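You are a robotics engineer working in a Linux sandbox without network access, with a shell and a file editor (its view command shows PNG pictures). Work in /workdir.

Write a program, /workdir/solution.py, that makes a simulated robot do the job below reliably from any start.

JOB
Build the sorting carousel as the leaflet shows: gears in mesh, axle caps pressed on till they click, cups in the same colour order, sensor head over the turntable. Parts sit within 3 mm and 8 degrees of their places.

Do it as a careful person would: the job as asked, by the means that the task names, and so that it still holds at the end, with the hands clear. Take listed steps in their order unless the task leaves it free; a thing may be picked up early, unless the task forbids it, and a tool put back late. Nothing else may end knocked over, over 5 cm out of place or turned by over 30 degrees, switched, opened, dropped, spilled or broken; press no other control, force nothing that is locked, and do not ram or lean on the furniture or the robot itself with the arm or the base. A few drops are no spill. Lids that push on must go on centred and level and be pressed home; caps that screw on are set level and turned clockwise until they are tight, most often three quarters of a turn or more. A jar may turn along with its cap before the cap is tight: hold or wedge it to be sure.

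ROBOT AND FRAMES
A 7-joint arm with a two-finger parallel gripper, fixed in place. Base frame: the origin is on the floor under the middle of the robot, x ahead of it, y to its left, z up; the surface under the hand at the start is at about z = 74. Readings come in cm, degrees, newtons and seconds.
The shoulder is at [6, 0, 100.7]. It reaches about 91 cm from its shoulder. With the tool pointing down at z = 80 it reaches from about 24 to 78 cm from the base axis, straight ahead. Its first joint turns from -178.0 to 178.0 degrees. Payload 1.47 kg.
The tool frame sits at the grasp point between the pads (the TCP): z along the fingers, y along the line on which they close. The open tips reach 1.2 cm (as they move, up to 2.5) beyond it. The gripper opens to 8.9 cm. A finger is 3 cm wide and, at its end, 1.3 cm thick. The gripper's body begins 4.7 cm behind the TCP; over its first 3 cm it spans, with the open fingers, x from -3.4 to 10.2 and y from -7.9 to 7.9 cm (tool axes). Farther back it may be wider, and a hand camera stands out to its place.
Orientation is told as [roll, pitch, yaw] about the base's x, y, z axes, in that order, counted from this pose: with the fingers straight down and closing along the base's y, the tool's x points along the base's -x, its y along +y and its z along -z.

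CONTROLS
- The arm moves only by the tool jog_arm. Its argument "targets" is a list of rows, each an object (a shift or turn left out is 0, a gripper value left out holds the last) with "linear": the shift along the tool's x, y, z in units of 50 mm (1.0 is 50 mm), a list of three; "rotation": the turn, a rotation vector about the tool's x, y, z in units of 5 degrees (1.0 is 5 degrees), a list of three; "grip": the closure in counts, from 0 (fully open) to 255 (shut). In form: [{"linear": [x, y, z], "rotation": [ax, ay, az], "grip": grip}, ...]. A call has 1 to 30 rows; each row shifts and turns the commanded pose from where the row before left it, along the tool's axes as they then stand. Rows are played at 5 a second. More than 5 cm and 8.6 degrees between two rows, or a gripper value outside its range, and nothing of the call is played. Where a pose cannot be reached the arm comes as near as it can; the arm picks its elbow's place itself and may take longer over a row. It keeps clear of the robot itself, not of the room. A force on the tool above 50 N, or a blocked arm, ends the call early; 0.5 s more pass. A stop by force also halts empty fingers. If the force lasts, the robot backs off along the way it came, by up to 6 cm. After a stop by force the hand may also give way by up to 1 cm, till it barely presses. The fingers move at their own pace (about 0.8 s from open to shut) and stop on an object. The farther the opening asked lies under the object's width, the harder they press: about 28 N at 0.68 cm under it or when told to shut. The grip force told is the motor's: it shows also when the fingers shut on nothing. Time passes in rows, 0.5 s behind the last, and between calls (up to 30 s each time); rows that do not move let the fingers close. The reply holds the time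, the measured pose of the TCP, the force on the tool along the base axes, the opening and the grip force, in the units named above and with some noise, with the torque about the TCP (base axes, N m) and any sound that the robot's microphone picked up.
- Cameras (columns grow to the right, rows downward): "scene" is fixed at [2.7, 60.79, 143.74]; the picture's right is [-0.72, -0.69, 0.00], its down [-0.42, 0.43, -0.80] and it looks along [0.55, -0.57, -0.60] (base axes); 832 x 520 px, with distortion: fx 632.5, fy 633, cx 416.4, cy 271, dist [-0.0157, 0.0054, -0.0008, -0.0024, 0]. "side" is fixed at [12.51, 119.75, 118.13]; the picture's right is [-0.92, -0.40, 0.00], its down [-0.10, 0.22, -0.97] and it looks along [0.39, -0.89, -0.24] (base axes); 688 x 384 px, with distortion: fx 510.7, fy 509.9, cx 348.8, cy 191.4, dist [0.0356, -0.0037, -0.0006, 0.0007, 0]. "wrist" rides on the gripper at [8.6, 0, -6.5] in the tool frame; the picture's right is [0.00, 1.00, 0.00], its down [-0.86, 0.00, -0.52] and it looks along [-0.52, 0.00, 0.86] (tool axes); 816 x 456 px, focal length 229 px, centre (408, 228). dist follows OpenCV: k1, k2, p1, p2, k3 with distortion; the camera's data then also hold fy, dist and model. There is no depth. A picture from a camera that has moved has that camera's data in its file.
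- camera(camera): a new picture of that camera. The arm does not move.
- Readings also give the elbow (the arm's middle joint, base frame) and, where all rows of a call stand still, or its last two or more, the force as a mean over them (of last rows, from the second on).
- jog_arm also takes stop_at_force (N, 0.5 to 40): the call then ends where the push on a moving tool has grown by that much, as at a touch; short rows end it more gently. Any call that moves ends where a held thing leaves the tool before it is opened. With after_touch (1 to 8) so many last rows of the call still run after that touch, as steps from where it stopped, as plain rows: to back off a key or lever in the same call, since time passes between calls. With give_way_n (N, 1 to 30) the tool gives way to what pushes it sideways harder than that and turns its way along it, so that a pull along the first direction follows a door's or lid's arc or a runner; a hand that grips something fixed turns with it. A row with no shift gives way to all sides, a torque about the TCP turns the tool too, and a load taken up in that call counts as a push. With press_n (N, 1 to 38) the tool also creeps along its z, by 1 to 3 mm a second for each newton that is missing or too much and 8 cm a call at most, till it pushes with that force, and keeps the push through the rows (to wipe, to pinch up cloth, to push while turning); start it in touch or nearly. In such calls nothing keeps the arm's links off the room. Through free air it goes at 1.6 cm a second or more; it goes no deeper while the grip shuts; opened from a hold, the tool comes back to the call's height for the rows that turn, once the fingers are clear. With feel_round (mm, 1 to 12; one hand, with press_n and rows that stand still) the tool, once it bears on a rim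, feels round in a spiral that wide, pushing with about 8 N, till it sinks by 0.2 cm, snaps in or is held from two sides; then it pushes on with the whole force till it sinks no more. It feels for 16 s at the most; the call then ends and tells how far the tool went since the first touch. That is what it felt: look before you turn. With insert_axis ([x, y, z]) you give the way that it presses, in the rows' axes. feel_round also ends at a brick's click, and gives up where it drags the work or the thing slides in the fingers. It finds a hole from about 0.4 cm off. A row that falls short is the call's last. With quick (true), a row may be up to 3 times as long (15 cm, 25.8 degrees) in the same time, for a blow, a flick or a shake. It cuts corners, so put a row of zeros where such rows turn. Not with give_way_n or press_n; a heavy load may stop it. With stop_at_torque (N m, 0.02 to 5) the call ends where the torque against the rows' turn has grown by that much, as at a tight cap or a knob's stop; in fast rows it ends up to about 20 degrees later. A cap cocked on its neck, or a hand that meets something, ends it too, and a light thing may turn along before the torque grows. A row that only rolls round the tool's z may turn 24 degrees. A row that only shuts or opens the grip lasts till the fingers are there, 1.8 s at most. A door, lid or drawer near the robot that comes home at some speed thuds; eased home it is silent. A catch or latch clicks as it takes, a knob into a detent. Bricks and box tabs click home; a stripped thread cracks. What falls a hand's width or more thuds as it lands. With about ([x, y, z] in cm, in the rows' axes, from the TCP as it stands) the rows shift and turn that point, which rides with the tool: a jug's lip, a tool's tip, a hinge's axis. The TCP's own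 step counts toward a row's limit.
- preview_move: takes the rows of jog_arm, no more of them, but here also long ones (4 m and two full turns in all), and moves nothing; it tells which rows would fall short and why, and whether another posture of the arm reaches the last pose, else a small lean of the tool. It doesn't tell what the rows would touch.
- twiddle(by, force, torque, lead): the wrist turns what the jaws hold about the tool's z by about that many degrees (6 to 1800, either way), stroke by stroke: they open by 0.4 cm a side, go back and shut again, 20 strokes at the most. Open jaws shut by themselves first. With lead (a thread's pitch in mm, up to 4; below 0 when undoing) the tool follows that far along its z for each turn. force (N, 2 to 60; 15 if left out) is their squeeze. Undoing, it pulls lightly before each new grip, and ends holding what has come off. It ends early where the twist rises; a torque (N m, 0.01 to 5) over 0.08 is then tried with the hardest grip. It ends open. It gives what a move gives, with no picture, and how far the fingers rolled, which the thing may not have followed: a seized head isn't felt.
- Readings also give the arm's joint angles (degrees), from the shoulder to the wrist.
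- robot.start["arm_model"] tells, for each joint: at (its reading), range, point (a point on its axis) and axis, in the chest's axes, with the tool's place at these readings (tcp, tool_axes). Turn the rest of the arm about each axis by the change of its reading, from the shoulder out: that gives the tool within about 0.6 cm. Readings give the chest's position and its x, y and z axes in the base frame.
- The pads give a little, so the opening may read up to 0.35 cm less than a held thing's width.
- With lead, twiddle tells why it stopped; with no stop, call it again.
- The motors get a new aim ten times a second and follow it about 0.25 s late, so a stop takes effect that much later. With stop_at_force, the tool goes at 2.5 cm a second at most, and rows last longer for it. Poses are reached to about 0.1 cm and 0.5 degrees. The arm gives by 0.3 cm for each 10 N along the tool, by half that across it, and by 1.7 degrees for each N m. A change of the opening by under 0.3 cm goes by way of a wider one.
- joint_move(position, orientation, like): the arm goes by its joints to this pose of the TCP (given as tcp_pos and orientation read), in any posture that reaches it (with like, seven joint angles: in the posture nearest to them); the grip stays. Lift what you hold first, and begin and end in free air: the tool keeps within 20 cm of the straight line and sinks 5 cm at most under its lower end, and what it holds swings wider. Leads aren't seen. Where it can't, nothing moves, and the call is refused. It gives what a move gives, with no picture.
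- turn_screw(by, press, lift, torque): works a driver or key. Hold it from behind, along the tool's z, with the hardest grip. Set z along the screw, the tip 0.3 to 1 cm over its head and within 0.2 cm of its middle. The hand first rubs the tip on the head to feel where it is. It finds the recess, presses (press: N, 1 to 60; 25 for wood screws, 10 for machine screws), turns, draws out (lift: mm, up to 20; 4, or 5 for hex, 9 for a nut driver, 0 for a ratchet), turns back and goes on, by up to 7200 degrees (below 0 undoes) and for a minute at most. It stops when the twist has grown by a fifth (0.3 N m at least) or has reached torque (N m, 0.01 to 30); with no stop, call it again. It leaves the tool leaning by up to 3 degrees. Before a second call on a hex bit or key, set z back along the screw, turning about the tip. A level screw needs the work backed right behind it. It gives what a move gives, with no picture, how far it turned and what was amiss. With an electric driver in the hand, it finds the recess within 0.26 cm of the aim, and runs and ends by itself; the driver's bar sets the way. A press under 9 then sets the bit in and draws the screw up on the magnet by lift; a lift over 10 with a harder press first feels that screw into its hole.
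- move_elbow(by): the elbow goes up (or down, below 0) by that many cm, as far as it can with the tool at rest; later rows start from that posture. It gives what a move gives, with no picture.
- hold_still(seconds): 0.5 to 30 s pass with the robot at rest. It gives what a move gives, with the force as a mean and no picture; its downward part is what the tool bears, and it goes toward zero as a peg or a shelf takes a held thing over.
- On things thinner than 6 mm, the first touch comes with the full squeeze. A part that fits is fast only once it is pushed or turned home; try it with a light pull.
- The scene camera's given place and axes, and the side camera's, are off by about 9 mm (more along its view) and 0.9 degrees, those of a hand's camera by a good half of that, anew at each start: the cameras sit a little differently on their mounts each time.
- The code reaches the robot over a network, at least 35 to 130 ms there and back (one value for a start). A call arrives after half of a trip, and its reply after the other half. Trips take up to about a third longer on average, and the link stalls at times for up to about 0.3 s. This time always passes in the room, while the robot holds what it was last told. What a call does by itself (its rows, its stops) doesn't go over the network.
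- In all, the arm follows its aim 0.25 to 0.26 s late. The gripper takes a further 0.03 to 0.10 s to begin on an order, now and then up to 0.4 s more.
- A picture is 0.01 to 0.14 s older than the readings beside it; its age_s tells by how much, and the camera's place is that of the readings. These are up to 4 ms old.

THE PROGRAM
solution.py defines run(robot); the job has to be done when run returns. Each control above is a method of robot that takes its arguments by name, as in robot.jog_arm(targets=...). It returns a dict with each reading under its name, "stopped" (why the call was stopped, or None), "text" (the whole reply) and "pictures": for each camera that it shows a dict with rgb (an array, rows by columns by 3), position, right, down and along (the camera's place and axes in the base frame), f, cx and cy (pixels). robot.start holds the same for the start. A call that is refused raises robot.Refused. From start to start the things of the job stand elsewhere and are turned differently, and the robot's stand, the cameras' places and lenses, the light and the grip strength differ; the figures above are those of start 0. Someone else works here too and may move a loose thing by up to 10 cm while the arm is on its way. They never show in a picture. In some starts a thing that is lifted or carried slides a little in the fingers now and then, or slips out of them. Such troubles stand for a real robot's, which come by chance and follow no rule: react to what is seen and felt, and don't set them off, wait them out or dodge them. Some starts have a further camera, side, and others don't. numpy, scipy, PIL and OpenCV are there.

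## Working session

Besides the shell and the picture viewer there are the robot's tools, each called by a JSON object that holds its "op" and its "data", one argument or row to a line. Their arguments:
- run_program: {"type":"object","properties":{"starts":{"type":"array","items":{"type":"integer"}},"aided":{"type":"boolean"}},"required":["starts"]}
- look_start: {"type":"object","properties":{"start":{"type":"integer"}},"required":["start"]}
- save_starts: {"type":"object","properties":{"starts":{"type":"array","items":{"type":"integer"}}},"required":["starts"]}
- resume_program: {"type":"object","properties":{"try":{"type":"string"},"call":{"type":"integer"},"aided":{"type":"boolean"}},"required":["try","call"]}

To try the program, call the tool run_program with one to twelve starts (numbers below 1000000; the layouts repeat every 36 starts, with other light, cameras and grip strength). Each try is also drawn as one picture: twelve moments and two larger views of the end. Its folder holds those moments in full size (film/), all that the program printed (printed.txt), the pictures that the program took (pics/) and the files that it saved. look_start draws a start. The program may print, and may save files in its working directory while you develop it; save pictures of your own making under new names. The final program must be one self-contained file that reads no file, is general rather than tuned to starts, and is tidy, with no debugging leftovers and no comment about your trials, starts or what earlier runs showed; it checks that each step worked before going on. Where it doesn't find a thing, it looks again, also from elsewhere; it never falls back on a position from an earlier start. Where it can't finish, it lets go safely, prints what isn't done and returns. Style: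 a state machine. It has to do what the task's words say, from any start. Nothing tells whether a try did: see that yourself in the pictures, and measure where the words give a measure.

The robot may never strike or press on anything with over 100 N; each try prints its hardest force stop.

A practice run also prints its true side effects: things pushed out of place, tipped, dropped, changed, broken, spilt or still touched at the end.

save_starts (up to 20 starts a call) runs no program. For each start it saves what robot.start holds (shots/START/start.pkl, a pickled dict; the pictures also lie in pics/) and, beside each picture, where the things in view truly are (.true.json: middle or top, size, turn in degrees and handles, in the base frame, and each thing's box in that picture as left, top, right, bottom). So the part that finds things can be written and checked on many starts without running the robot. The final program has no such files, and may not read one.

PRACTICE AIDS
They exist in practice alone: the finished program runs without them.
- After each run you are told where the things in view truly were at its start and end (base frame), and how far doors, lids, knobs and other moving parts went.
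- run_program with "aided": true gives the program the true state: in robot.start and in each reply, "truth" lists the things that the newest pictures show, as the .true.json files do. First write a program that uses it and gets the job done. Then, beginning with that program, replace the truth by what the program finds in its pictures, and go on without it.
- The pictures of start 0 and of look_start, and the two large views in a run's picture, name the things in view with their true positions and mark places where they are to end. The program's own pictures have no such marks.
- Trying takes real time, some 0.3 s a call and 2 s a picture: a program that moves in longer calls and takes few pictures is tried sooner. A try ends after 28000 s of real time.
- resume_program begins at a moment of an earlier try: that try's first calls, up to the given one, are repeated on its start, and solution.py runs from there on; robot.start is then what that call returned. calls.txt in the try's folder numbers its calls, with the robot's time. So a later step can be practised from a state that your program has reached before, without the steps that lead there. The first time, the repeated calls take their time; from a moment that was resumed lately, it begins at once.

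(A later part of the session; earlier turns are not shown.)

```bash
cd /workdir && cat src/35_find.py
```

```text
# ---------------------------------------------------------------- finding things

# For each colour: its hue, how far the hue may stray, and the least strength.
HUES = {'red': (-13, 24, 0.42), 'orange': (-44, 20, 0.45), 'gold': (-79, 18, 0.45), 'green': (-140, 25, 0.33),
        'teal': (179, 20, 0.3), 'blue': (145, 26, 0.28), 'purple': (63, 35, 0.25)}
GREY = np.array([-0.06, 0.15])


def blueness(view, plate):
    """For each pixel 1 if it has the bluish tint of the plate, whose mask is given, and 0 for the black of a part."""
    blue = cv2.GaussianBlur(np.log((view.smooth[..., 2] + 3) / (view.smooth[..., 0] + 3)), (0, 0), 1)
    return np.clip(1 + (blue - np.median(blue[plate])) / 0.07, 0, 1)


def colour_masks(view, table_colour, plate=None):
    """Which pixels have which colour, judged against the table's colour.

    Within the mask of the plate, if it is given, pale and dark are judged against the plate's as well.
    """
    shade = np.log(view.smooth + 3) - np.log(table_colour + 3)
    brightness = shade.mean(-1)
    tint = shade[..., ::2] - shade[..., 1:2]
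    off_grey = tint - GREY
    hue, strength = np.degrees(np.arctan2(off_grey[..., 1], off_grey[..., 0])), length(off_grey)
    masks = {name: (abs(wrap(hue - middle)) < width) & (strength > least)
             for name, (middle, width, least) in HUES.items()}
    masks['table'] = (length(tint) < 0.16) & (tint[..., 1] < 0.075) & (abs(brightness + 0.1) < 0.5)
    masks['pale'] = (strength < 0.1) & (tint[..., 1] >= 0.075) & (brightness > -0.8)
    masks['dark'] = (brightness < -0.65) & (strength < 0.3)
    if plate is not None and plate.any():
        masks['pale'] &= ~plate | (brightness > np.median(brightness[plate]) + 0.3)
        black = (blueness(view, plate) < 0.5) & (brightness < np.median(brightness[plate]) + 0.3)
        masks['dark'] = np.where(plate, black, masks['dark'])
    return {name: mask & view.open_view for name, mask in masks.items()}


def plan_view(view, frame, xs, ys):
    """The pixels at which a level grid in the frame appears, and whether the picture shows them."""
    pixels = view.project(frame(level(np.array(list(itertools.product(xs, ys))), 0))).reshape(len(xs), len(ys), 2)
    return pixels, view.mask_at(view.open_view, pixels)


def find_plate(view):
    """The pose of a dark rectangle of the plate's size, which may yet be off by half a turn."""
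    xs, ys = np.arange(5, 105, 0.5), np.arange(-90, 90, 0.5)
    pixels, seen = plan_view(view, standing(0, 0, TABLE + PLATE_TOP / 2), xs, ys)
    brightness = view.sample(pixels).mean(-1)
    dark = np.where(seen, brightness < 0.58 * np.median(brightness[seen]), 0.4).astype(np.float32)
    in_reach = abs(np.hypot(xs[:, None], ys) - 65) < 25
    around = level(np.array(list(itertools.product(np.linspace(-20, 20, 81), repeat=2))), 0)
    best = (0, 0, 0, 0)
    for yaw in range(0, 180, 3):
        outside = (abs(standing(0, 0, 0, -yaw)(around)[:, :2]) - np.divide(PLATE_SIZE, 2)).max(1)
        inner, band = outside < 0, (outside > 0) & (outside < 2.5)
        kernel = (inner / inner.sum() - band / band.sum()).reshape(81, 81).astype(np.float32)
        score = cv2.filter2D(dark, -1, kernel) * in_reach
        i, j = np.unravel_index(score.argmax(), score.shape)
        best = max(best, (score[i, j], xs[i], ys[j], yaw))
    score, x, y, yaw = best
    if score < 0.45:
        return None
    return standing(x, y, TABLE, yaw)


def calibrate(views, guess):
    """The fit of the plate, and the camera's mount, that explain all the views of the plate."""
    def model(n, half_turn=0):
        return (standing(guess.t[0] + n[0], guess.t[1] + n[1], TABLE, guess.yaw + half_turn + n[2]),
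                GIVEN_MOUNT @ Pose(turn(n[3:6]), n[6:9]))

    spreads = (2, 2, 3, 1, 1, 1, 1, 1, 1)
    rough = fit_edges(views, PLATE_OUTLINE, model, np.zeros(9), spreads, (40, 40, 30, 30, 20, 20, 14, 10, 6, 4, 3))
    fit = max((fit_edges(views, PLATE, functools.partial(model, half_turn=half_turn), rough.numbers, spreads)
               for half_turn in (0, 180)), key=lambda fit: fit.match)
    return fit, model(fit.numbers)[1]


def table_colour_around(views, plate):
    ring = plate(along_loop(level(rectangle(PLATE_SIZE[0] + 6, PLATE_SIZE[1] + 6), 0), 0.5)[0])
    return np.median(np.vstack([view.sample(view.project(ring)[None])[0][view.shows(ring)] for view in views]), 0)


class Part:
    """A part where it was last seen; sureness is 0 to 1, distance that of the camera then."""

    def __init__(self, kind, pose, sureness=1.0, distance=0.0):
        self.kind, self.pose, self.sureness, self.distance = kind, pose, sureness, distance

    @property
    def corners(self):
        return self.pose(self.kind.shape.corners)

    @property
    def middle(self):
        return self.pose(self.kind.shape.middle)

    def covers(self, point):
        footprint = cv2.convexHull(self.corners[:, :2].astype(np.float32))
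        return cv2.pointPolygonTest(footprint, (float(point[0]), float(point[1])), True) > -0.4


def best_start(view, shape, poses, reach, others=()):
    """Of these poses, each shifted by up to reach cm, the one on the strongest edges."""
    stride = max(1.0, reach / 3 * view.focal / length(poses[0](shape.middle) - view.camera.t))
    shifts = stride * np.array(list(itertools.product(range(-3, 4) if reach else [0], repeat=2)))
    best, best_score = poses[0], 0
    for pose in poses:
        own, normals, shades = view.edges(shape, pose, others)
        if len(own) < 10:
            continue
        contrast = view.contrast(view.project(pose(own)) + shifts[:, None], normals[None], shades, 0.7 * stride)
        scores = (contrast / (contrast + 20)).mean(1)
        if scores.max() > best_score:
            middle = pose(shape.middle)
            shifted = view.on_plane(view.project(middle) + shifts[scores.argmax()], middle[2])
            best, best_score = pose.moved(shifted - middle), scores.max()
    return best


def spun(pose, shape, angles):
    return [pose.turned((0, 0, angle), pose(shape.middle)) for angle in angles]


def with_teeth_spun(kind, poses):
    """These poses and, for a gear, the same a third of a tooth to either side."""
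    spins = (0, -kind.pitch / 3, kind.pitch / 3) if kind.pitch else (0,)
    return [pose @ standing(0, 0, 0, spin) for pose in poses for spin in spins]


def turned_to_square(view, kind, pose, others):
    """A gear's pose, turned by whole teeth so that the square on its hub fits the picture best."""
    shifts = 0.7 * np.array(list(itertools.product(range(-2, 3), repeat=2)))[:, None]

    def score(pose):
        own, normals, shades = view.edges(SQUARE, pose, others)
        if len(own) < 10:
            return -1
        pixels = view.project(pose(own)) + shifts
        across, along = (view.contrast(pixels, way[None], shades) for way in (normals, normals[:, ::-1] * (1, -1)))
        return ((across - along) / (across + along + 4)).mean(1).max()

    return max(spun(pose, kind.shape, np.arange(0, kind.period - 1, kind.pitch)), key=score)


def fit_resting(view, kind, guess, others=()):
    """Fits a part that rests near the guess, turned any way about the vertical."""
    shape, upright = kind.shape, guess.R[2, 2] > 0.9
    period = kind.period if upright else 180 if kind.name == 'mast' else 360

    def refined(start):
        return fit_edges([view], shape, on_level(start), np.zeros(3), (0.5, 0.5, 5 if period else 0.01), others=others)

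    angles = np.arange(6) * kind.pitch / 6 if kind.pitch and upright else np.arange(0, min(period, 180) or 1, 6)
    halves = (0, 180) if period == 360 else (0,)
    fit = max((refined(best_start(view, shape, spun(guess, shape, angles + half), 0.25 if kind.pitch else 0.5, others))
               for half in halves), key=lambda fit: fit.match)
    if kind.pitch and upright:
        fit.pose = turned_to_square(view, kind, fit.pose, others)
    return fit


def judge(view, masks, kind, fit):
    """How sure it is, from 0 to 1, that a fitted outline is a loose part of this kind."""
    inside = (view.silhouette(kind.shape, fit.pose) > 0) & view.open_view
    hull = view.fill([fit.pose(kind.shape.corners)])
    ring = (cv2.dilate(hull, np.ones((17, 17))) > cv2.dilate(hull, np.ones((9, 9)))) & view.open_view
    if fit.count < 30 or not inside.any() or not ring.any():
        return 0.0
    own = mask_of(kind, masks)
    alone = masks['ground'][ring].mean()
    alone = (alone / 0.9) ** 2 if kind.name == 'mast' else alone / 0.5
    return fit.match * min(1, own[inside].mean() / 0.6) ** 0.6 * min(1, alone)


def mask_of(kind, masks):
    return masks['dark'] | masks['red'] if kind.name == 'crank' else masks[kind.colour]


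def blobs(mask):
    """The middle (column, row) and the area of each patch in a mask."""
    closed = cv2.morphologyEx(mask.astype(np.uint8), cv2.MORPH_CLOSE, np.ones((3, 3)))
    _, _, stats, middles = cv2.connectedComponentsWithStats(cv2.morphologyEx(closed, cv2.MORPH_OPEN, np.ones((3, 3))))
    return [(middle, area) for middle, area in zip(middles[1:], stats[1:, cv2.CC_STAT_AREA]) if area >= 25]


def find_parts(view, masks, zone, kind, wanted):
    """The loose parts of a kind in a zone of the picture, at places that pass the test wanted."""
    shape, found = kind.shape, []
    height = kind.ready(UP)(shape.middle)[2]
    for pixel, area in blobs(mask_of(kind, masks) & zone):
        place = view.on_plane(pixel, height)
        if not wanted(place):
            continue
        expected = view.pixels[(view.silhouette(shape, kind.ready(place)) > 0) & zone & view.open_view]
        if not 0.35 * len(expected) < area < 2.2 * len(expected):
            continue
        place = view.on_plane(2 * pixel - expected.mean(0), height)
        fit = fit_resting(view, kind, kind.ready(place))
        found.append(Part(kind, fit.pose, judge(view, masks, kind, fit), length(place - view.camera.t)))
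    return [part for part in found
            if part.sureness > 0.45 and wanted(part.middle) and view.shows(part.corners).mean() > 0.85]


@functools.cache
def attitudes(kind):
    """Rotations that cover the ways in which a part can lie: a list for each tilt, and last a small sample of all."""
    spins, bands = np.arange(0, kind.period or 1, 360 if kind.pitch else 20 if kind.period == 360 else 45), []
    for tilt in range(0, 181 if kind.rests == (0,) else 91, 15):
        yaws = np.linspace(0, 360, max(1, round(24 * np.sin(np.radians(tilt)))), endpoint=False)
        bands.append([turn((0, 0, yaw)) @ turn((0, tilt, 0)) @ turn((0, 0, spin)) for yaw in yaws for spin in spins])
    every = sum(bands, [])
    return *bands, every[::len(every) // 160 | 1]


def standing_out(view, patches, shape, pose, shifts):
    """How well a shape's silhouette, moved by each of the pixel shifts, stands out in a map of patches (-1 to 1)."""
    inside = view.silhouette(shape, pose)
    ring = cv2.dilate(inside, np.ones((9, 9))) - inside
    if not inside.any() or not ring.any():
        return np.zeros(len(shifts))
    (x, y, w, h), pad = cv2.boundingRect(ring), abs(shifts).max()
    inside, ring = inside[y:y + h, x:x + w], ring[y:y + h, x:x + w]
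    window = cv2.warpAffine(patches, np.float32([[1, 0, pad - x], [0, 1, pad - y]]), (w + 2 * pad, h + 2 * pad))
    scores = cv2.matchTemplate(window, np.float32(inside / inside.sum() - ring / ring.sum()) / 2, cv2.TM_CCORR)
    return scores[pad + shifts[:, 1], pad + shifts[:, 0]]


def place_by_patches(views, patches, shape, rotations, place, reach):
    """For each rotation the score and the pose at which a shape, within reach of a place, best covers the patches."""
    places = place + box(*[np.linspace(-reach, reach, 17)] * 3)
    shifts = [np.clip(view.project(places) - view.project(place), -150, 150).round().astype(int) for view in views]
    found = []
    for R in rotations:
        pose = Pose(R, place - R @ shape.middle)
        scores = np.mean([standing_out(view, patch, shape, pose, shift)
                          for view, patch, shift in zip(views, patches, shifts)], 0)
        scores -= pose(shape.corners)[:, 2].min() + places[:, 2] - place[2] < TABLE - 0.2 - reach / 8
        found.append((scores.max(), pose.moved(places[scores.argmax()] - place)))
    return sorted(found, key=first, reverse=True)


def spots_in(view, patches, shape):
    """The pixels at the middles of the patches that have about the size of a shape."""
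    xs = np.arange(-33, 33, 0.3)
    pixels, _ = plan_view(view, standing(*view.camera.t[:2], TABLE + 1.3), xs, xs)
    plan = cv2.remap(patches, *np.float32(np.clip(pixels, -9, 9999)).transpose(2, 0, 1), cv2.INTER_LINEAR)
    radius = np.sqrt(np.prod(np.sort(np.ptp(shape.corners, axis=0))[1:])) / 2 / 0.3
    response = cv2.GaussianBlur(plan, (0, 0), 0.7 * radius) - cv2.GaussianBlur(plan, (0, 0), 1.5 * radius)
    coloured = cv2.GaussianBlur(np.maximum(plan, 0), (0, 0), 0.7 * radius) > 0.15
    return pixels[coloured & (response > 0.25) & (response == cv2.dilate(response, np.ones((11, 11))))]


def hollowness(view, shape, pose):
    """From 0 to 1, how clearly one of a shape's holes shows darker than its border."""
    eye, darkness = pose.inverse()(view.camera.t), [0.0]
    for rim in shape.rims:
        seen = ~shape.hides(rim.points + 0.15 * rim.normal, eye) & view.shows(pose(rim.points))
        if rim.shade < 0 and rim.normal @ unit(eye - rim.points[0]) > 0.1 and seen.any():
            across = rim.points[seen] + np.multiply.outer((-0.25, 0.12), rim.outward[seen])
            inside, border = np.log(view.sample(view.project(pose(across))).mean(-1) + 3)
            darkness.append(np.median(border - inside))
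    return np.tanh(max(darkness) / 0.25)


def look_alikes(kind, pose):
    """Poses that a fit could mistake for this one: turned over within its box or about its waist, or tipped."""
    shape, size = kind.shape, np.ptp(kind.shape.corners, axis=0)
    over = [R for R in Rotation.create_group('O').as_matrix() if abs(abs(R) @ size - size).max() < 0.25]
    over = {tuple(R[:, 2:].round().ravel() if kind.period < 360 else R.round().ravel()): R for R in over}.values()
    return ([pose @ Pose(R, shape.middle - R @ shape.middle) for R in over]
            + [pose @ Pose(turn((180, 0, 0)), 2 * kind.waist * UP)]
            + [pose.turned(5 * toward(side), pose(shape.middle)) for side in range(0, 360, 60)])


def fit_fallen(views, patches, kind, place, others):
    """The part, lying any way up near a place, that best explains the edges and the patches of its colour."""
    shape, still = kind.shape, np.zeros((1, 2), int)
    *bands, sample = attitudes(kind)
    for reach in (4, 2):
        place = place_by_patches(views, patches, shape, sample, place, reach)[0][1](shape.middle)
    distance = length(place - views[0].camera.t)

    def refined(start):
        def model(n):
            return (start @ standing(0, 0, 0, n[6])).turned(n[3:6], start(shape.middle)).moved(n[:3]), None

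        fit = fit_edges(views, shape, model, np.zeros(7), [0.5] * 3 + [10] * 4, (3, 3, 3, 2, 2, 1.5, 1.5), others)
        colour = np.mean([standing_out(view, patch, shape, fit.pose, still) for view, patch in zip(views, patches)])
        part = Part(kind, fit.pose, fit.match * np.interp(colour, (0.35, 0.7), (0, 1)), distance)
        holes = 1 + 0.2 * max(hollowness(view, shape, fit.pose) for view in views)
        afloat = np.interp(part.corners[:, 2].min() - TABLE, (-1, -0.12), (0.6, 1))
        return part.sureness * np.sqrt(fit.count) * holes * afloat, part

    def best_of(starts):
        if kind.name == 'turntable':
            starts = [best_start(views[1], shape, [start @ standing(0, 0, 0, spin) for spin in range(0, 90, 3)], 0)
                      for start in starts]
        return max(map(refined, with_teeth_spun(kind, starts)), key=first)

    starts = [pose for band in bands for _, pose in place_by_patches(views, patches, shape, band, place, 0.8)[:2]]
    evidence, part = best_of(starts + [fit_resting(view, kind, kind.ready(place), others).pose for view in views])
    for _ in range(4):
        before = evidence
        evidence, part = max((evidence, part), best_of(look_alikes(kind, part.pose)), key=first)
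        if evidence <= 1.04 * before:
            break
    return part


def fit_turn(view, part, others):
    """Fits the turn of a part that sits on its axle."""
    kind, period = part.kind, part.kind.pitch or part.kind.period
    turned = spun(part.pose, kind.shape, np.arange(-period / 2, period / 2, 2))
    fit = max((fit_edges([view], kind.shape, on_level(start), np.zeros(3), (0.1, 0.1, 30), others=others)
               for start in (part.pose, best_start(view, kind.shape, turned, 0, others))), key=lambda fit: fit.match)
    if kind.pitch:
        fit.pose = turned_to_square(view, kind, fit.pose, others)
    return fit


def fit_seated(view, step, seat, height, others):
    """Fits a part that is on its guide, about this high above its seat."""
    spreads = (step.play, step.play, 0.15, 0.2 + 12 * step.play, 0.2 + 25 * step.play, 4 if step.kind.period else 0.01)

    def fit(droop):
        def model(n):
            return seat @ Pose(turn((n[3], n[4] + droop, n[5])), n[:3] + height * UP), None

        return fit_edges([view], step.kind.shape, model, np.zeros(6), spreads, (4, 3, 3, 2, 2, 1.5, 1.5), others)

    return max((fit(droop) for droop in step.droop), key=lambda fit: fit.match)


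def pinch_point(opening):
    return np.array([0, 0, tip_reach(opening) - 0.5])


def refit_held(view, kind, held, opening, slide):
    """Fits a part between the fingers, expected within slide cm of held, a pose in the tool's frame.

    The part can slide along the pads and swing about the line on which they close; a gear can also spin a little.
    """
    def model(n):
        own = held @ standing(0, 0, 0, n[4])
        return view.tool @ own.turned((0, n[3], 0), pinch_point(opening)).moved(n[:3]), None

    spreads = (slide, 0.05, slide, 10 * slide, 2 if kind.pitch else 0.01)
    return fit_edges([view], kind.shape, model, np.zeros(5), spreads)


def fit_held(view, kind, held, opening):
    """The fit of a held part where it was, and the likeliest fit anywhere between the fingers."""
    def likelihood(fit):
        now = view.tool.inverse() @ fit.pose
        shift = length(now(kind.shape.middle) - held(kind.shape.middle))
        return fit.match - 0.15 * shift - 0.008 * length(turn_between(held.R, now.R))

    swung = [[view.tool @ held.turned((0, swing, 0), pinch_point(opening)).moved((x, 0, z))
              for x in np.arange(-0.9, 1, 0.15) for z in np.arange(-0.3, 1, 0.3)] for swing in range(-24, 25, 8)]
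    starts = [held] + [view.tool.inverse() @ best_start(view, kind.shape, poses, 0) for poses in swung]
    slid = max((refit_held(view, kind, start, opening, 0.3) for start in with_teeth_spun(kind, starts)), key=likelihood)
    return refit_held(view, kind, held, opening, 0.08), slid
```

```bash
cd /workdir && cat src/40_arm.py src/50_world.py
```

```text
# ---------------------------------------------------------------- the arm

SHOULDER = np.array([6.0, 0.0, 100.7])
UPPER_ARM, FOREARM, WRIST_OFFSET, HAND_LENGTH = 29.8, 35.1, 7.6, 24.7
FINGERS_DOWN = np.diag([-1.0, 1.0, -1.0])
WIDEST, SHUT = 8.85, 255
OPENINGS, CLOSURES = (0, 0.81, 1.88, 3.69, 5.4, 7.21, WIDEST), (SHUT, 230, 200, 150, 100, 50, 0)
GIVE = np.array([0.015, 0.015, 0.03])


class Trouble(Exception):
    """A step did not go as it should."""


def pointing(position, axis, twist):
    """A tool pose; at twist 0 the camera is on the side away from the robot."""
    outward = heading(position - SHOULDER)
    swing = np.cross(-UP, axis)
    lean = turn(unit(swing) * np.degrees(np.arctan2(length(swing), -axis[2])))
    return Pose(lean @ leaning(outward, 0) @ turn((0, 0, twist)), position)


def leaning(side, lean):
    """A tool attitude with the camera toward a side; as the fingers lean that way, the camera rises."""
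    return np.c_[toward(side), toward(side - 90), -UP] @ turn((0, lean, 0))


def reaching(position, lean, twist):
    """A tool pose that leans away from the robot."""
    return pointing(position, leaning(heading(position - SHOULDER), lean)[:, 2], twist)


def viewpoint(place, lean, twist=0, height=19):
    """A tool pose over a place, or as near to it as is easy to reach, that leans away from the robot."""
    outward = toward(heading(place - SHOULDER))
    distance = np.clip((place - SHOULDER) @ outward, 32, 68)
    return reaching(SHOULDER * (1, 1, 0) + distance * outward + (TABLE + height) * UP, lean, twist)


def twist_of(tool):
    return heading(pointing(tool.t, tool.R[:, 2], 0).R.T @ tool.R[:, 0])


def glide(start, end, step=4.0):
    """Tool poses, one for each row, that ease from start to end without winding up the wrist."""
    before, after = twist_of(start), twist_of(end)
    turning = (abs(after - before - heading(end.t - SHOULDER) + heading(start.t - SHOULDER))
               + 65 * length(end.R[:, 2] - start.R[:, 2]))
    need = max(length(end.t - start.t) / step, turning / 7)
    while True:
        k = np.arange(int(need + 2.6))
        shares = np.minimum(np.minimum(k + 1, len(k) - k) / 2.5, 1).cumsum()
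        poses = [pointing(start.t + f * (end.t - start.t), unit(start.R[:, 2] + f * (end.R[:, 2] - start.R[:, 2])),
                          before + f * (after - before)) for f in shares / shares[-1]]
        if all(length(turn_between(a.R, b.R)) < 8.3 for a, b in zip([start] + poses, poses)):
            return poses
        need += 2


def back_off(tool, rise):
    """The tool drawn back along its own axis till it is that much higher."""
    return tool.moved(tool.R[:, 2] * rise / tool.R[2, 2])


def above(tool, rise):
    """The tool raised by so much in the plane between its fingers."""
    way = UP - tool.R[2, 1] * tool.R[:, 1]
    return tool.moved(way * rise / way[2])


def penalty(value, easy, limit):
    """0 up to easy, 1 at the limit, and prohibitive beyond it."""
    share = max(0.0, (value - easy) / (limit - easy))
    return share ** 2 if share <= 1 else 10 * share


def strain(tool):
    """A cost for nearness to the ends of the arm's reach and of its wrist joints."""
    axis = tool.R[:, 2]
    wrist = flange = tool.t - HAND_LENGTH * axis
    for _ in range(3):
        span, ahead = length(wrist - SHOULDER), unit(wrist - SHOULDER)
        along = (UPPER_ARM ** 2 - FOREARM ** 2 + span ** 2) / (2 * span)
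        elbow = SHOULDER + along * ahead + np.sqrt(max(UPPER_ARM ** 2 - along ** 2, 0)) * unit(UP - ahead[2] * ahead)
        forearm = unit(wrist - elbow)
        outward = unit(forearm - (forearm @ axis) * axis)
        wrist = flange - WRIST_OFFSET * outward
    span, bend = length(wrist - SHOULDER), np.degrees(np.arccos(forearm @ axis))
    roll = max(abs(heading(outward @ tool.R)), abs(twist_of(tool)))
    return penalty(span, 61.5, 64.2) + penalty(-span, -24, -16) + 2 * penalty(-bend, -25, 0) + penalty(roll, 110, 155)


def hand_boxes(opening):
    """Low and high corners of boxes round finger, link, palm, camera and wrist (the half with y > 0)."""
    tip, y = tip_reach(opening), opening / 2
    boxes = np.array([(-1.5, y, tip - 5, 1.5, y + 1.3, tip), (-1.9, y, tip - 7, 1.9, y + 3.6, tip - 3.3),
                      (-3.5, -5.5, -15, 3.5, 5.5, -4.7), (0, -4.6, -12, 10.3, 4.6, -4.7), (-5, -5, -30, 5, 5, -15)])
    return boxes[:, :3], boxes[:, 3:]


def hand_corners(opening):
    return np.vstack([box((a[0], b[0]), (-b[1], b[1]), (a[2], b[2])) for a, b in zip(*hand_boxes(opening))])


def clearance(tool, opening, points):
    """The distance from the hand to the nearest of the points; below 0 if one is inside it."""
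    if not len(points):
        return np.inf
    own = tool.R.T @ (points - tool.t).T
    own[1] = abs(own[1])
    low, high = hand_boxes(opening)
    outside = np.maximum(low[..., None] - own, own - high[..., None])
    return (np.sqrt((np.maximum(outside, 0) ** 2).sum(1)) + np.minimum(outside.max(1), 0)).min()


class Arm:
    """The robot's controls in terms of poses. aim is the commanded pose, pose the measured one."""

    def __init__(self, robot):
        self.robot, self.mount, self.asked_opening = robot, GIVEN_MOUNT, WIDEST
        self.read(robot.start)
        self.aim = self.pose
        self.camera_offset = self.pose.t - self.tool_in(robot.start['pictures']['wrist']).t

    def read(self, reply):
        attitude = Rotation.from_euler('xyz', reply['orientation'], degrees=True).as_matrix()
        self.pose = Pose(attitude @ FINGERS_DOWN, reply['tcp_pos'])
        self.opening, self.force = reply['opening'], np.array(reply['contact_force'])
        self.stopped, self.joints = reply['stopped'], reply['joint angles']
        self.heard = ' '.join(line for line in reply['text'].splitlines() if line.startswith('heard'))

    @staticmethod
    def tool_in(picture):
        axes = Rotation.from_matrix(np.c_[picture['right'], picture['down'], picture['along']])
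        return Pose(axes.as_matrix(), picture['position']) @ GIVEN_MOUNT.inverse()

    def view_of(self, picture):
        return View(picture, self.tool_in(picture).moved(self.camera_offset), self.opening, self.mount)

    def look(self):
        return self.view_of(self.robot.camera(camera='wrist')['pictures']['wrist'])

    def play(self, poses, **options):
        """Plays one row for each pose. Tells whether all of them were played."""
        for done in range(0, len(poses), 30):
            rows, way = [], length(poses[-1].t - self.aim.t)
            for pose in poses[done:done + 30]:
                rows.append({'linear': ((pose.t - self.aim.t) @ self.aim.R / 5).round(5).tolist(),
                             'rotation': (turn_between(self.aim.R, pose.R) @ self.aim.R / 5).round(5).tolist(),
                             'grip': self.grip})
                self.aim = pose
            self.read(self.robot.jog_arm(targets=rows, **options))
            unloaded = self.pose.moved(-self.pose.R @ (GIVE * (self.force @ self.pose.R)))
            miss, slant = unloaded.t - self.aim.t, turn_between(self.aim.R, self.pose.R)
            if self.stopped or length(miss) > 0.9 or length(slant) > 2.5 or 'press_n' in options:
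                self.aim = unloaded
                return False
            if length(self.force) < 3 and way > 0.01:
                self.aim = self.aim.turned(0.3 * slant, self.aim.t).moved(0.55 * miss)
        return True

    def follow(self, poses, **options):
        """Goes through free air and comes to rest."""
        if not self.play(poses + poses[-1:], **options):
            if self.stopped or length(self.aim.t - poses[-1].t) > 4 or not self.play(glide(self.aim, poses[-1], 1.5)):
                raise Trouble(f'the arm did not get there ({self.stopped})')

    def move(self, goal, step=4.0):
        self.follow(glide(self.aim, goal, step))

    def settle(self, goal, within=0.08):
        """Corrects a small miss."""
        for _ in range(4):
            if length(self.pose.t - goal.t) > within and length(self.force) < 3:
                self.play(glide(self.aim, goal, 0.2))

    def creep(self, goal, force, step=0.3):
        """Goes slowly, and only till something pushes back. Tells whether it got there."""
        return self.play(glide(self.aim, goal, step), stop_at_force=force)

    def feel_in(self):
        """Pushes straight down with a steady force, and feels round for a hole."""
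        self.play([self.aim] * 3, press_n=12, feel_round=4, insert_axis=(-self.aim.R[2]).round(4).tolist())

    def ease(self):
        """Takes the load off the tool."""
        self.play(glide(self.aim, self.pose, 0.3))

    @property
    def grip(self):
        return int(np.interp(self.asked_opening, OPENINGS, CLOSURES))

    def ask_opening(self, opening):
        """The fingers go to this opening during the next move."""
        self.asked_opening = min(opening, WIDEST)

    def set_opening(self, opening):
        self.ask_opening(opening)
        self.play([self.aim])

    @property
    def contorted(self):
        return abs(self.joints[2]) > 110 or abs(self.joints[4]) > 135

    def unwind(self, position):
        """Brings the arm to its plain posture, elbow up and camera outward, with the tool at a position."""
        outward = heading(position - SHOULDER)
        self.read(self.robot.joint_move(position=position.tolist(), orientation=[0, 0, wrap(outward + 180)],
                                        like=[outward, 0, 0, 100, 0, 80, 0]))
        self.aim = self.pose

    def tidy_elbow(self):
        if abs(self.joints[2]) > 45:
            self.read(self.robot.move_elbow(by=8))


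# ---------------------------------------------------------------- what is where

def columns(tops, spacing=1.5):
    """Points that stand for upright things, given points on their tops."""
    return np.vstack([tops[tops[:, 2] - drop > TABLE] - drop * UP for drop in np.arange(0, 30, spacing)])


def bulk(shape, pose):
    """Points on the outside of a thing."""
    tops = [pose(rim.points) for rim in shape.rims]
    for solid in shape.solids:
        corners = pose(solid.corners)
        outline = level(cv2.convexHull(corners[:, :2].astype(np.float32))[:, 0], corners[:, 2].max())
        middle = outline.mean(0)
        for share in np.arange(1, 0, -1 / length(outline - middle).max()):
            tops.append(along_loop(middle + share * (outline - middle), 0.25 if share == 1 else 1.0)[0])
    tops = np.vstack(tops)
    return columns(tops[np.unique((tops / 0.3).round(), axis=0, return_index=True)[1]])


class World:
    """The plate, the parts on and around it, and a map of the bare table."""

    XS, YS = np.arange(-70, 70.0), np.arange(-45, 45.0)

    def __init__(self, plate, table_colour):
        self.plate, self.table_colour = plate, table_colour
        self.loose, self.built = [], {}
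        self.cells = plate(level(np.array(list(itertools.product(self.XS, self.YS))), 0))
        self.bare = self.off_plate(self.cells) < 1.5
        self.seen = self.bare.copy()

    def off_plate(self, points):
        return (abs(self.plate.inverse()(points)[..., :2]) - np.divide(PLATE_SIZE, 2)).max(-1)

    @property
    def near_edge(self):
        """Where the table ends toward the robot, as y in the plate's frame."""
        return self.YS[np.argmax(self.bare.reshape(len(self.XS), -1).sum(0) > 30)]

    def assembly(self, but=None):
        return [(PLATE, self.plate)] + [(part.kind.shape, part.pose) for part in self.built.values() if part is not but]

    def off_square(self, name):
        """The least turn that would set a part square to the plate."""
        return wrap(self.plate.yaw - self.built[name].pose.yaw, 90)

    def turn_built(self, name, angle):
        """Takes note that a part has turned on its axle, and with the turntable its cups."""
        axle = self.built[name].pose.t
        for other, part in self.built.items():
            if other == name or name == 'turntable' and other.endswith('cup'):
                part.pose = part.pose.turned((0, 0, angle), axle)

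    def note(self, view, kinds, reach=25):
        """Takes from a picture where loose parts of these kinds lie, and where, within reach, the table is bare."""
        masks, near = colour_masks(view, self.table_colour), length(self.cells - view.camera.t) < reach
        self.seen |= near & view.shows(self.cells)
        self.bare |= near & view.mask_at(masks['table'], view.project(self.cells)[None])[0]
        self.loose = [part for part in self.loose if not self.is_gone(part, view, masks)]
        on_table = self.plate.inverse()(view.on_plane(view.pixels, TABLE))[..., 1] > self.near_edge
        known = view.fill([self.plate(SLAB)] + [part.corners for part in self.built.values()])
        beside = cv2.dilate(known, np.ones((3, 3))) == 0
        masks['ground'] = masks['table'] | ~on_table | ~beside
        for kind, zone in itertools.product(kinds, (beside, beside & on_table)):
            for part in find_parts(view, masks, zone, kind, lambda place: self.is_news(kind, place, view)):
                self.add(part)
        return masks

    def unexplained(self, view, kind):
        """A map of a kind's colour: 1 where nothing known accounts for it, -1 where it is absent, else 0."""
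        alike = [part.corners for part in (*self.loose, *self.built.values()) if part.kind.colour == kind.colour]
        new = cv2.dilate(view.fill(alike), np.ones((5, 5))) == 0
        for height in (0, 2):
            cells = self.plate.inverse()(view.on_plane(view.pixels, TABLE + height))[..., :2] - (self.XS[0], self.YS[0])
            new &= view.mask_at(self.bare.reshape(len(self.XS), -1), cells[..., ::-1])
        masks = colour_masks(view, self.table_colour, self.plate_in(view))
        return np.float32(np.where(mask_of(kind, masks), new, -1.0 * view.open_view))

    def plate_in(self, view):
        """The pixels at which nothing known covers the plate."""
        covered = view.fill(part.corners for part in self.built.values())
        return (view.fill([self.plate(SLAB)]) > covered) & view.open_view

    def measure(self, views, kind, place):
        """The part that lies near a place. For a dark one the plate is brightened, so that its edges show there."""
        patches = [self.unexplained(view, kind) for view in views]
        for view in views if kind.colour == 'dark' else ():
            plate = self.plate_in(view)
            if plate.any():
                view.smooth[plate] += 25 * blueness(view, plate)[plate, None]
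        return fit_fallen(views, patches, kind, place, self.assembly())

    def hides(self, place, eye):
        """Whether the assembly hides a place from the eye."""
        return any(shape.hides(pose.inverse()([place]), pose.inverse()(eye), 0.3)[0] for shape, pose in self.assembly())

    def suspects(self, view, kind):
        """A score and a place for each thing in a picture that may be a part of this kind that isn't known."""
        known = [part.middle for part in self.loose if part.kind is kind]
        self.note(view, [kind])
        for part in tuple(self.loose):
            if part.kind is kind and all(length(part.middle - old) > 1 for old in known):
                self.take(part)
        patches, found = self.unexplained(view, kind), []
        for pixel in spots_in(view, patches, kind.shape):
            places = [view.on_plane(pixel, TABLE + height) for height in (1.5, 4.5, 7.5)]
            score, pose = max((place_by_patches([view], [patches], kind.shape, attitudes(kind)[-1], place, 1)[0]
                               for place in places if place is places[0] or self.off_plate(place) < 2), key=first)
            found.append((score, pose(kind.shape.middle)))
        return [(score, place) for score, place in found if score > 0.53 and self.in_work_area(place)]

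    @staticmethod
    def is_gone(part, view, masks):
        """Whether bare table shows in a part's place. In a flat view it takes more, as shiny sides mirror the table."""
        inside = (view.silhouette(part.kind.shape, part.pose) > 0) & view.open_view
        enough = np.interp(unit(view.camera.t - part.middle)[2], (0.6, 0.85), (0.93, 0.6))
        return view.shows(part.middle[None])[0] and inside.sum() > 40 and masks['table'][inside].mean() > enough

    def in_work_area(self, place):
        x, y, _ = self.plate.inverse()(place)
        return abs(x) < 55 and self.near_edge - 0.5 < y < 28

    def is_news(self, kind, place, view):
        distance = length(place - view.camera.t)
        known = any(length((part.middle - place)[:2]) < 0.8 and part.sureness > 0.7 and part.distance < 1.4 * distance
                    or part.covers(place) and part.sureness > 0.7 and part.kind is not kind for part in self.loose)
        return self.in_work_area(place) and distance < 50 and self.off_plate(place) > 0 and not known

    def add(self, part):
        """Remembers a part, unless something surer is known to be in its place."""
        rivals = [old for old in self.loose if old.covers(part.middle) or part.covers(old.middle)]
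        if all(part.sureness + 0.15 * (old.kind is part.kind) > old.sureness for old in rivals):
            self.loose = [old for old in self.loose if old not in rivals] + [part]

    def under(self, part):
        """The cells of the map that a part or its shadow covers."""
        return cKDTree(bulk(part.kind.shape, part.pose)[:, :2]).query(self.cells[:, :2], distance_upper_bound=2)[0] < 2

    def take(self, part):
        self.loose = [other for other in self.loose if other is not part]
        self.bare |= self.under(part)

    def free_spots(self):
        """Places on the table within easy reach, and how far each is from anything else or from the table's edge."""
        taken = cKDTree(np.vstack([self.cells[~self.bare], self.obstacles()])[:, :2])
        spots = self.cells.reshape(len(self.XS), -1, 3)[::3, ::3].reshape(-1, 3)
        spots = spots[abs(length((spots - SHOULDER)[:, :2]) - 53) < 13]
        return spots, taken.query(spots[:, :2])[0]

    def obstacles(self, but=None):
        """Points on the plate and on the parts."""
        things = self.assembly() + [(part.kind.shape, part.pose) for part in self.loose if part is not but]
        return np.vstack([bulk(shape, pose) for shape, pose in things])

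    def surroundings(self):
        """Points on the unknown things that border the bare table.

        They count as tall, except behind the plate, where the leaflet leans back, and except
        for small islands. The table's near edge has only air beyond it.
        """
        free = np.any([self.bare] + [self.under(part) for part in self.loose], axis=0)
        taken = (~free & self.seen).reshape(len(self.XS), -1) & (self.YS > self.near_edge + 2)
        taken = cv2.morphologyEx(taken.view(np.uint8), cv2.MORPH_OPEN, np.ones((2, 2)))
        depth = cv2.distanceTransform(taken, cv2.DIST_L2, 3)
        _, patch, stats, _ = cv2.connectedComponentsWithStats(taken)
        behind = (self.YS > PLATE_SIZE[1] / 2 + 2) & (abs(self.XS) < 25)[:, None]
        heights = np.where(behind, np.minimum(1.8 * depth + 1, 25), 25 * (depth < 2.5)) * taken
        heights = np.minimum(heights, np.where(stats[patch, cv2.CC_STAT_AREA] < 60, 3.5, 25))
        heights[::2, ::2] = heights[1::2, 1::2] = 0
        return columns((self.cells + heights.reshape(-1, 1) * UP)[heights.ravel() > 0], 3.0)

    @property
    def ceiling(self):
        """A height above everything on the plate."""
        return max(pose(shape.corners)[:, 2].max() for shape, pose in self.assembly()) + 1.3
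```

```bash
cd /workdir && cat src/60_plan.py
```

```text
# ---------------------------------------------------------------- the leaflet's steps

GEAR_LEVEL = 2.4
SQUARE_LEVEL = 5.28
CAP_DEPTH = 0.9
TURNTABLE_FLOOR = 0.45
HEAD_DEPTH = 1.85


class Step:
    """A part to be put in its place.

    seats(world): the poses that are right for it; entry: how far above them it meets its guide;
    slack: how far above them it may be let go, to slide down its axle by itself;
    mates: the parts on whose turn the seats depend; play: how far it can shift on its seat;
    droop: the angles by which it may hang down there under its own weight.
    """

    def __init__(self, name, kind, seats, entry, slack=0.0, mates=(), play=0.03, droop=(0,)):
        self.name, self.kind, self.seats, self.entry = name, KINDS[kind], seats, entry
        self.slack, self.mates, self.play, self.droop = slack, mates, play, droop


def on_plate(at, z, yaws):
    return lambda world: [world.plate @ standing(at[0], at[1], z, yaw) for yaw in yaws]


def in_mesh(name, driver):
    """The seats at which a gear's teeth stand in the gaps of its driver.

    The pinion's square is to stand square to the plate when the large gear's does.
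    """
    def seats(world):
        line = heading(np.subtract(AXLES[name], AXLES[driver]))
        pitch = KINDS[name].pitch
        phase = (line + world.plate.yaw - world.built[driver].pose.yaw) / KINDS[driver].pitch
        yaws = line + 180 + (phase - 0.5 + np.arange(TEETH[name])) * pitch
        if name == 'pinion':
            yaws = yaws[abs(wrap(yaws - world.off_square('large gear') * TEETH['large gear'] / TEETH[name], 90)) < 7]
        return on_plate(AXLES[name], GEAR_LEVEL, yaws)(world)
    return seats


def on_square(gear, only_toward=None):
    """The seats on a gear's square; only the one that points nearest to a plate direction, if given."""
    def seats(world):
        yaws = world.built[gear].pose.yaw - world.plate.yaw + np.arange(0, 360, 90)
        if only_toward is not None:
            yaws = [min(yaws, key=lambda yaw: abs(wrap(yaw - only_toward)))]
        return on_plate(AXLES[gear], SQUARE_LEVEL, yaws)(world)
    return seats


def on_turntable(number):
    def seats(world):
        turntable = world.built['turntable'].pose
        turntable = standing(*turntable.t, world.plate.yaw - world.off_square('turntable'))
        return [turntable @ standing(*SEATS[number], TURNTABLE_FLOOR, yaw) for yaw in ANY_YAW]
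    return seats


def on_axle(name, kind, axle, z, seats, **more):
    return Step(name, kind, seats, AXLES[axle][2] - z, **more)


def bush_step(axle):
    seats = on_plate(AXLES[axle], PLATE_TOP, ANY_YAW)
    return on_axle(f'bush for the {axle}', 'bush', axle, PLATE_TOP, seats, slack=2.0)


def gear_step(name, *mates):
    seats = in_mesh(name, mates[0]) if mates else on_plate(AXLES[name], GEAR_LEVEL, range(0, 360, 90))
    return on_axle(name, name, name, GEAR_LEVEL, seats, slack=0.75, mates=mates)


def cap_step(axle):
    z = AXLES[axle][2] - CAP_DEPTH
    return on_axle(f'cap for the {axle}', 'cap', axle, z, on_plate(AXLES[axle], z, ANY_YAW))


ANY_YAW = range(0, 360, 15)
STEPS = [
    *[bush_step(axle) for axle in AXLES],
    gear_step('large gear'), gear_step('medium gear', 'large gear'),
    gear_step('small gear', 'medium gear'), gear_step('pinion', 'small gear', 'large gear'),
    cap_step('medium gear'), cap_step('small gear'),
    on_axle('turntable', 'turntable', 'large gear', SQUARE_LEVEL, on_square('large gear'), mates=['large gear']),
    on_axle('crank', 'crank', 'pinion', SQUARE_LEVEL, on_square('pinion', only_toward=-90),
            mates=['pinion'], play=0.1, droop=(0, 5, 10, 15)),
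    cap_step('large gear'), cap_step('pinion'),
    *[Step(f'{colour} cup', f'{colour} cup', on_turntable(k), 0.6, mates=['turntable'], play=0.12)
      for k, colour in enumerate(CUP_COLOURS)],
    Step('mast', 'mast', on_plate(SOCKET, PLATE_TOP, range(0, 360, 90)), SOCKET_TOP - PLATE_TOP),
    Step('sensor head', 'sensor head', on_plate(SOCKET, PLATE_TOP + MAST_LENGTH - HEAD_DEPTH, [0]), HEAD_DEPTH,
         play=0.15, droop=(0, 4)),
]


# ---------------------------------------------------------------- choosing a grasp

PICK_ROOM, RELEASE_ROOM = 1.4, 0.7


class Grasp:
    """The tool's pose in a part's own frame, and the part's width between the fingers."""

    def __init__(self, tool, width, cost):
        self.tool, self.width, self.cost = tool, width, cost


def grasps(kind):
    """The ways to hold a part that lies ready. The mast is taken at a slant, so that the hand can stand it up.

    The pads' lower corners are behind the part's middle, by less the more the hand leans.
    """
    for side, width, at in kind.grips:
        if kind.name == 'mast':
            ways = [(lean, width / 2 - 0.2, higher, abs(lean + 45) / 50 + higher / 3)
                    for lean in (-30, -35, -45, -55) for higher in (0, 1.5, 2.3)]
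        else:
            ways = [(0, 1.5 + off, 0, off ** 2) for off in (0, -0.65, 0.65, -0.95, 0.95)]
            ways += [(lean, 0.25 / np.tan(np.radians(lean)), 0, lean / 25 + (lean / 25) ** 2)
                     for lean in (10, 17, 24, 30, 36, 43)]
        for lean, behind, higher, cost in ways:
            R, corner = leaning(side, lean), np.array([*at, kind.hold + higher]) - behind * toward(side)
            yield Grasp(Pose(R, corner - R @ (-1.5, 0, tip_reach(width))), width, cost + width / 20)


def waist_grasps(kind):
    """The ways to take a part that lies anyhow, from any direction and with any spot of the pads.

    It is taken across its waist, or, if it is round, also by its two ends.
    """
    pinches = [(Pose(turn((0, 0, side)), (*at, kind.waist)), width) for side, width, at in kind.girths]
    if not kind.period:
        pinches.append((Pose(turn((90, 0, 0)), kind.shape.middle), 2 * kind.shape.middle[2]))
    for (pinch, width), lean in itertools.product(pinches, range(0, 360, 12)):
        for off, depth in itertools.product((0, -0.5, 0.5, -0.9, 0.9), (0.3, 0.6, 1.1)):
            tool = pinch @ Pose(leaning(0, lean)) @ Pose(t=(-off, 0, depth - tip_reach(width)))
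            yield Grasp(tool, width, off ** 2 + 0.3 / depth + width / 20)


def setting(kind, grasp):
    """The best (cost, lean, height of the tool) for setting a part on the table, the right way up or nearer to it."""
    hand, options = hand_corners(grasp.width), []
    for lean in (-26, -18, -10, 0, 10, 17, 24, 30, 36, 45, 52, 58):
        tool = Pose(leaning(0, lean))
        part = tool @ grasp.tool.inverse()
        foot = part(kind.shape.corners)[:, 2].min()
        lowest = min(foot, tool(hand)[:, 2].min() - 0.1)
        options.append((kind.askew(part.R) / 15 + 2 * (foot - lowest), lean, -lowest))
    return min(options)


class Planner:
    """Weighs tool poses by reach and by the room around the hand. From HOPELESS on, a pose won't do."""

    HOPELESS = 10

    def __init__(self, world, but=None):
        self.world, self.known = world, {}
        self.obstacles, self.surroundings = world.obstacles(but), world.surroundings()

    def cost(self, tool, opening):
        key = (*tool.t.round(2), *tool.R.round(2).ravel(), opening)
            cost = max(strain(tool), strain(tool.raised(5)))
            if cost < 40:
                near = self.obstacles[length(self.obstacles - tool.t) < 15]
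                cost += 3 * penalty(-clearance(tool, opening, near), -0.8, -0.15)
                cost += 0.5 * penalty(-clearance(tool, opening, self.surroundings), -4, -0.5)
            self.known[key] = cost

    def placing(self, step, seats, grasp):
        """The best (cost, seat, height above it to let go at) for a part in this grasp."""
        drops = [drop for drop in (0, 0.4, 0.75, 1.3, 2.0) if drop <= step.slack]
        best = (np.inf, None, 0)
        for drop in drops:
            for seat in seats if 1.5 * drop < best[0] else ():
                cost = 1.5 * drop + self.cost(seat.raised(drop) @ grasp.tool, grasp.width + RELEASE_ROOM)
                if cost < best[0]:
                    best = (cost, seat, drop)
        return best

    def parking(self, step, grasp):
        """The tool's pose for setting a part down on a free spot of the table, from which it can go to its seat."""
        kind = step.kind
        _, lean, height = setting(kind, grasp)
        spots, room = self.world.free_spots()
        room -= length(kind.shape.corners - kind.shape.middle).max()

        def at_spot(k, twist):
            R = leaning(heading(spots[k] - SHOULDER) + twist, lean)
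            tool = Pose(R, spots[k] - R @ grasp.tool.inverse()(kind.shape.middle) * (1, 1, 0) + height * UP)
            cost = self.cost(tool, grasp.width + RELEASE_ROOM) + 2 * penalty(-room[k], -7, -1) + abs(twist) / 100
            return cost + self.world.off_plate(spots[k]) / 50, tool

        options = sorted((min((at_spot(k, twist) for k in np.argsort(-room)[:60]), key=first)
                          for twist in (0, -30, 30, -60, 60)), key=first)
        for cost, tool in options:
            parked = Part(kind, kind.settled(tool @ grasp.tool.inverse()))
            if cost < self.HOPELESS and self.fetching(step, parked, tool)[0] < self.HOPELESS:
                return tool
        return options[0][1]

    def fetching(self, step, part, now, failed=()):
        """The best way to take a part that lies ready and to seat it."""
        seats = step.seats(self.world)
        return self.picking(part, grasps(part.kind), lambda grasp: self.placing(step, seats, grasp)[0], now, failed)

    def picking(self, part, ways, onward, now, failed):
        """The best (cost, pose of the part, grasp) of the ways to take a part, unlike the tool poses that failed.

        onward(grasp) is the cost of what is to be done with the part.
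        """
        options = []
        for pose, grasp in itertools.product(same_poses(part), ways):
            tool = pose @ grasp.tool
            slant = abs(tool.R[2, 1])
            if slant < 0.4 and tool.R[2, 2] < -0.48 and tool(hand_corners(grasp.width))[:, 2].min() > TABLE + 0.08:
                cost = grasp.cost + 5 * slant + abs(twist_of(tool) - twist_of(now)) / 400
                cost += 2 * sum(length(tool.t - old.t) < 2 and abs(tool.R[:, 1] @ old.R[:, 1]) > 0.85 for old in failed)
                options.append((cost, pose, grasp))
        best = (np.inf, part.pose, None)
        for cost, pose, grasp in sorted(options, key=first):
            tool, opening = pose @ grasp.tool, min(grasp.width + PICK_ROOM, WIDEST)
            if cost < best[0]:
                cost += self.cost(tool, opening)
            if cost < best[0]:
                cost += 0.3 * self.cost(back_off(tool, 5), opening) + onward(grasp)
            if cost < best[0] and abs(tool.R[2, 1]) > 0.05:
                cost += max(self.cost(above(tool, rise), opening) for rise in (2, 5))
            if cost < best[0]:
                best = (cost, pose, grasp)
        return best


def same_poses(part):
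    """The part's pose and, for one that is the same at both ends, its pose end for end."""
    if part.kind.name != 'mast':
        return [part.pose]
    return [part.pose, part.pose.turned((0, 0, 180), part.middle)]
```

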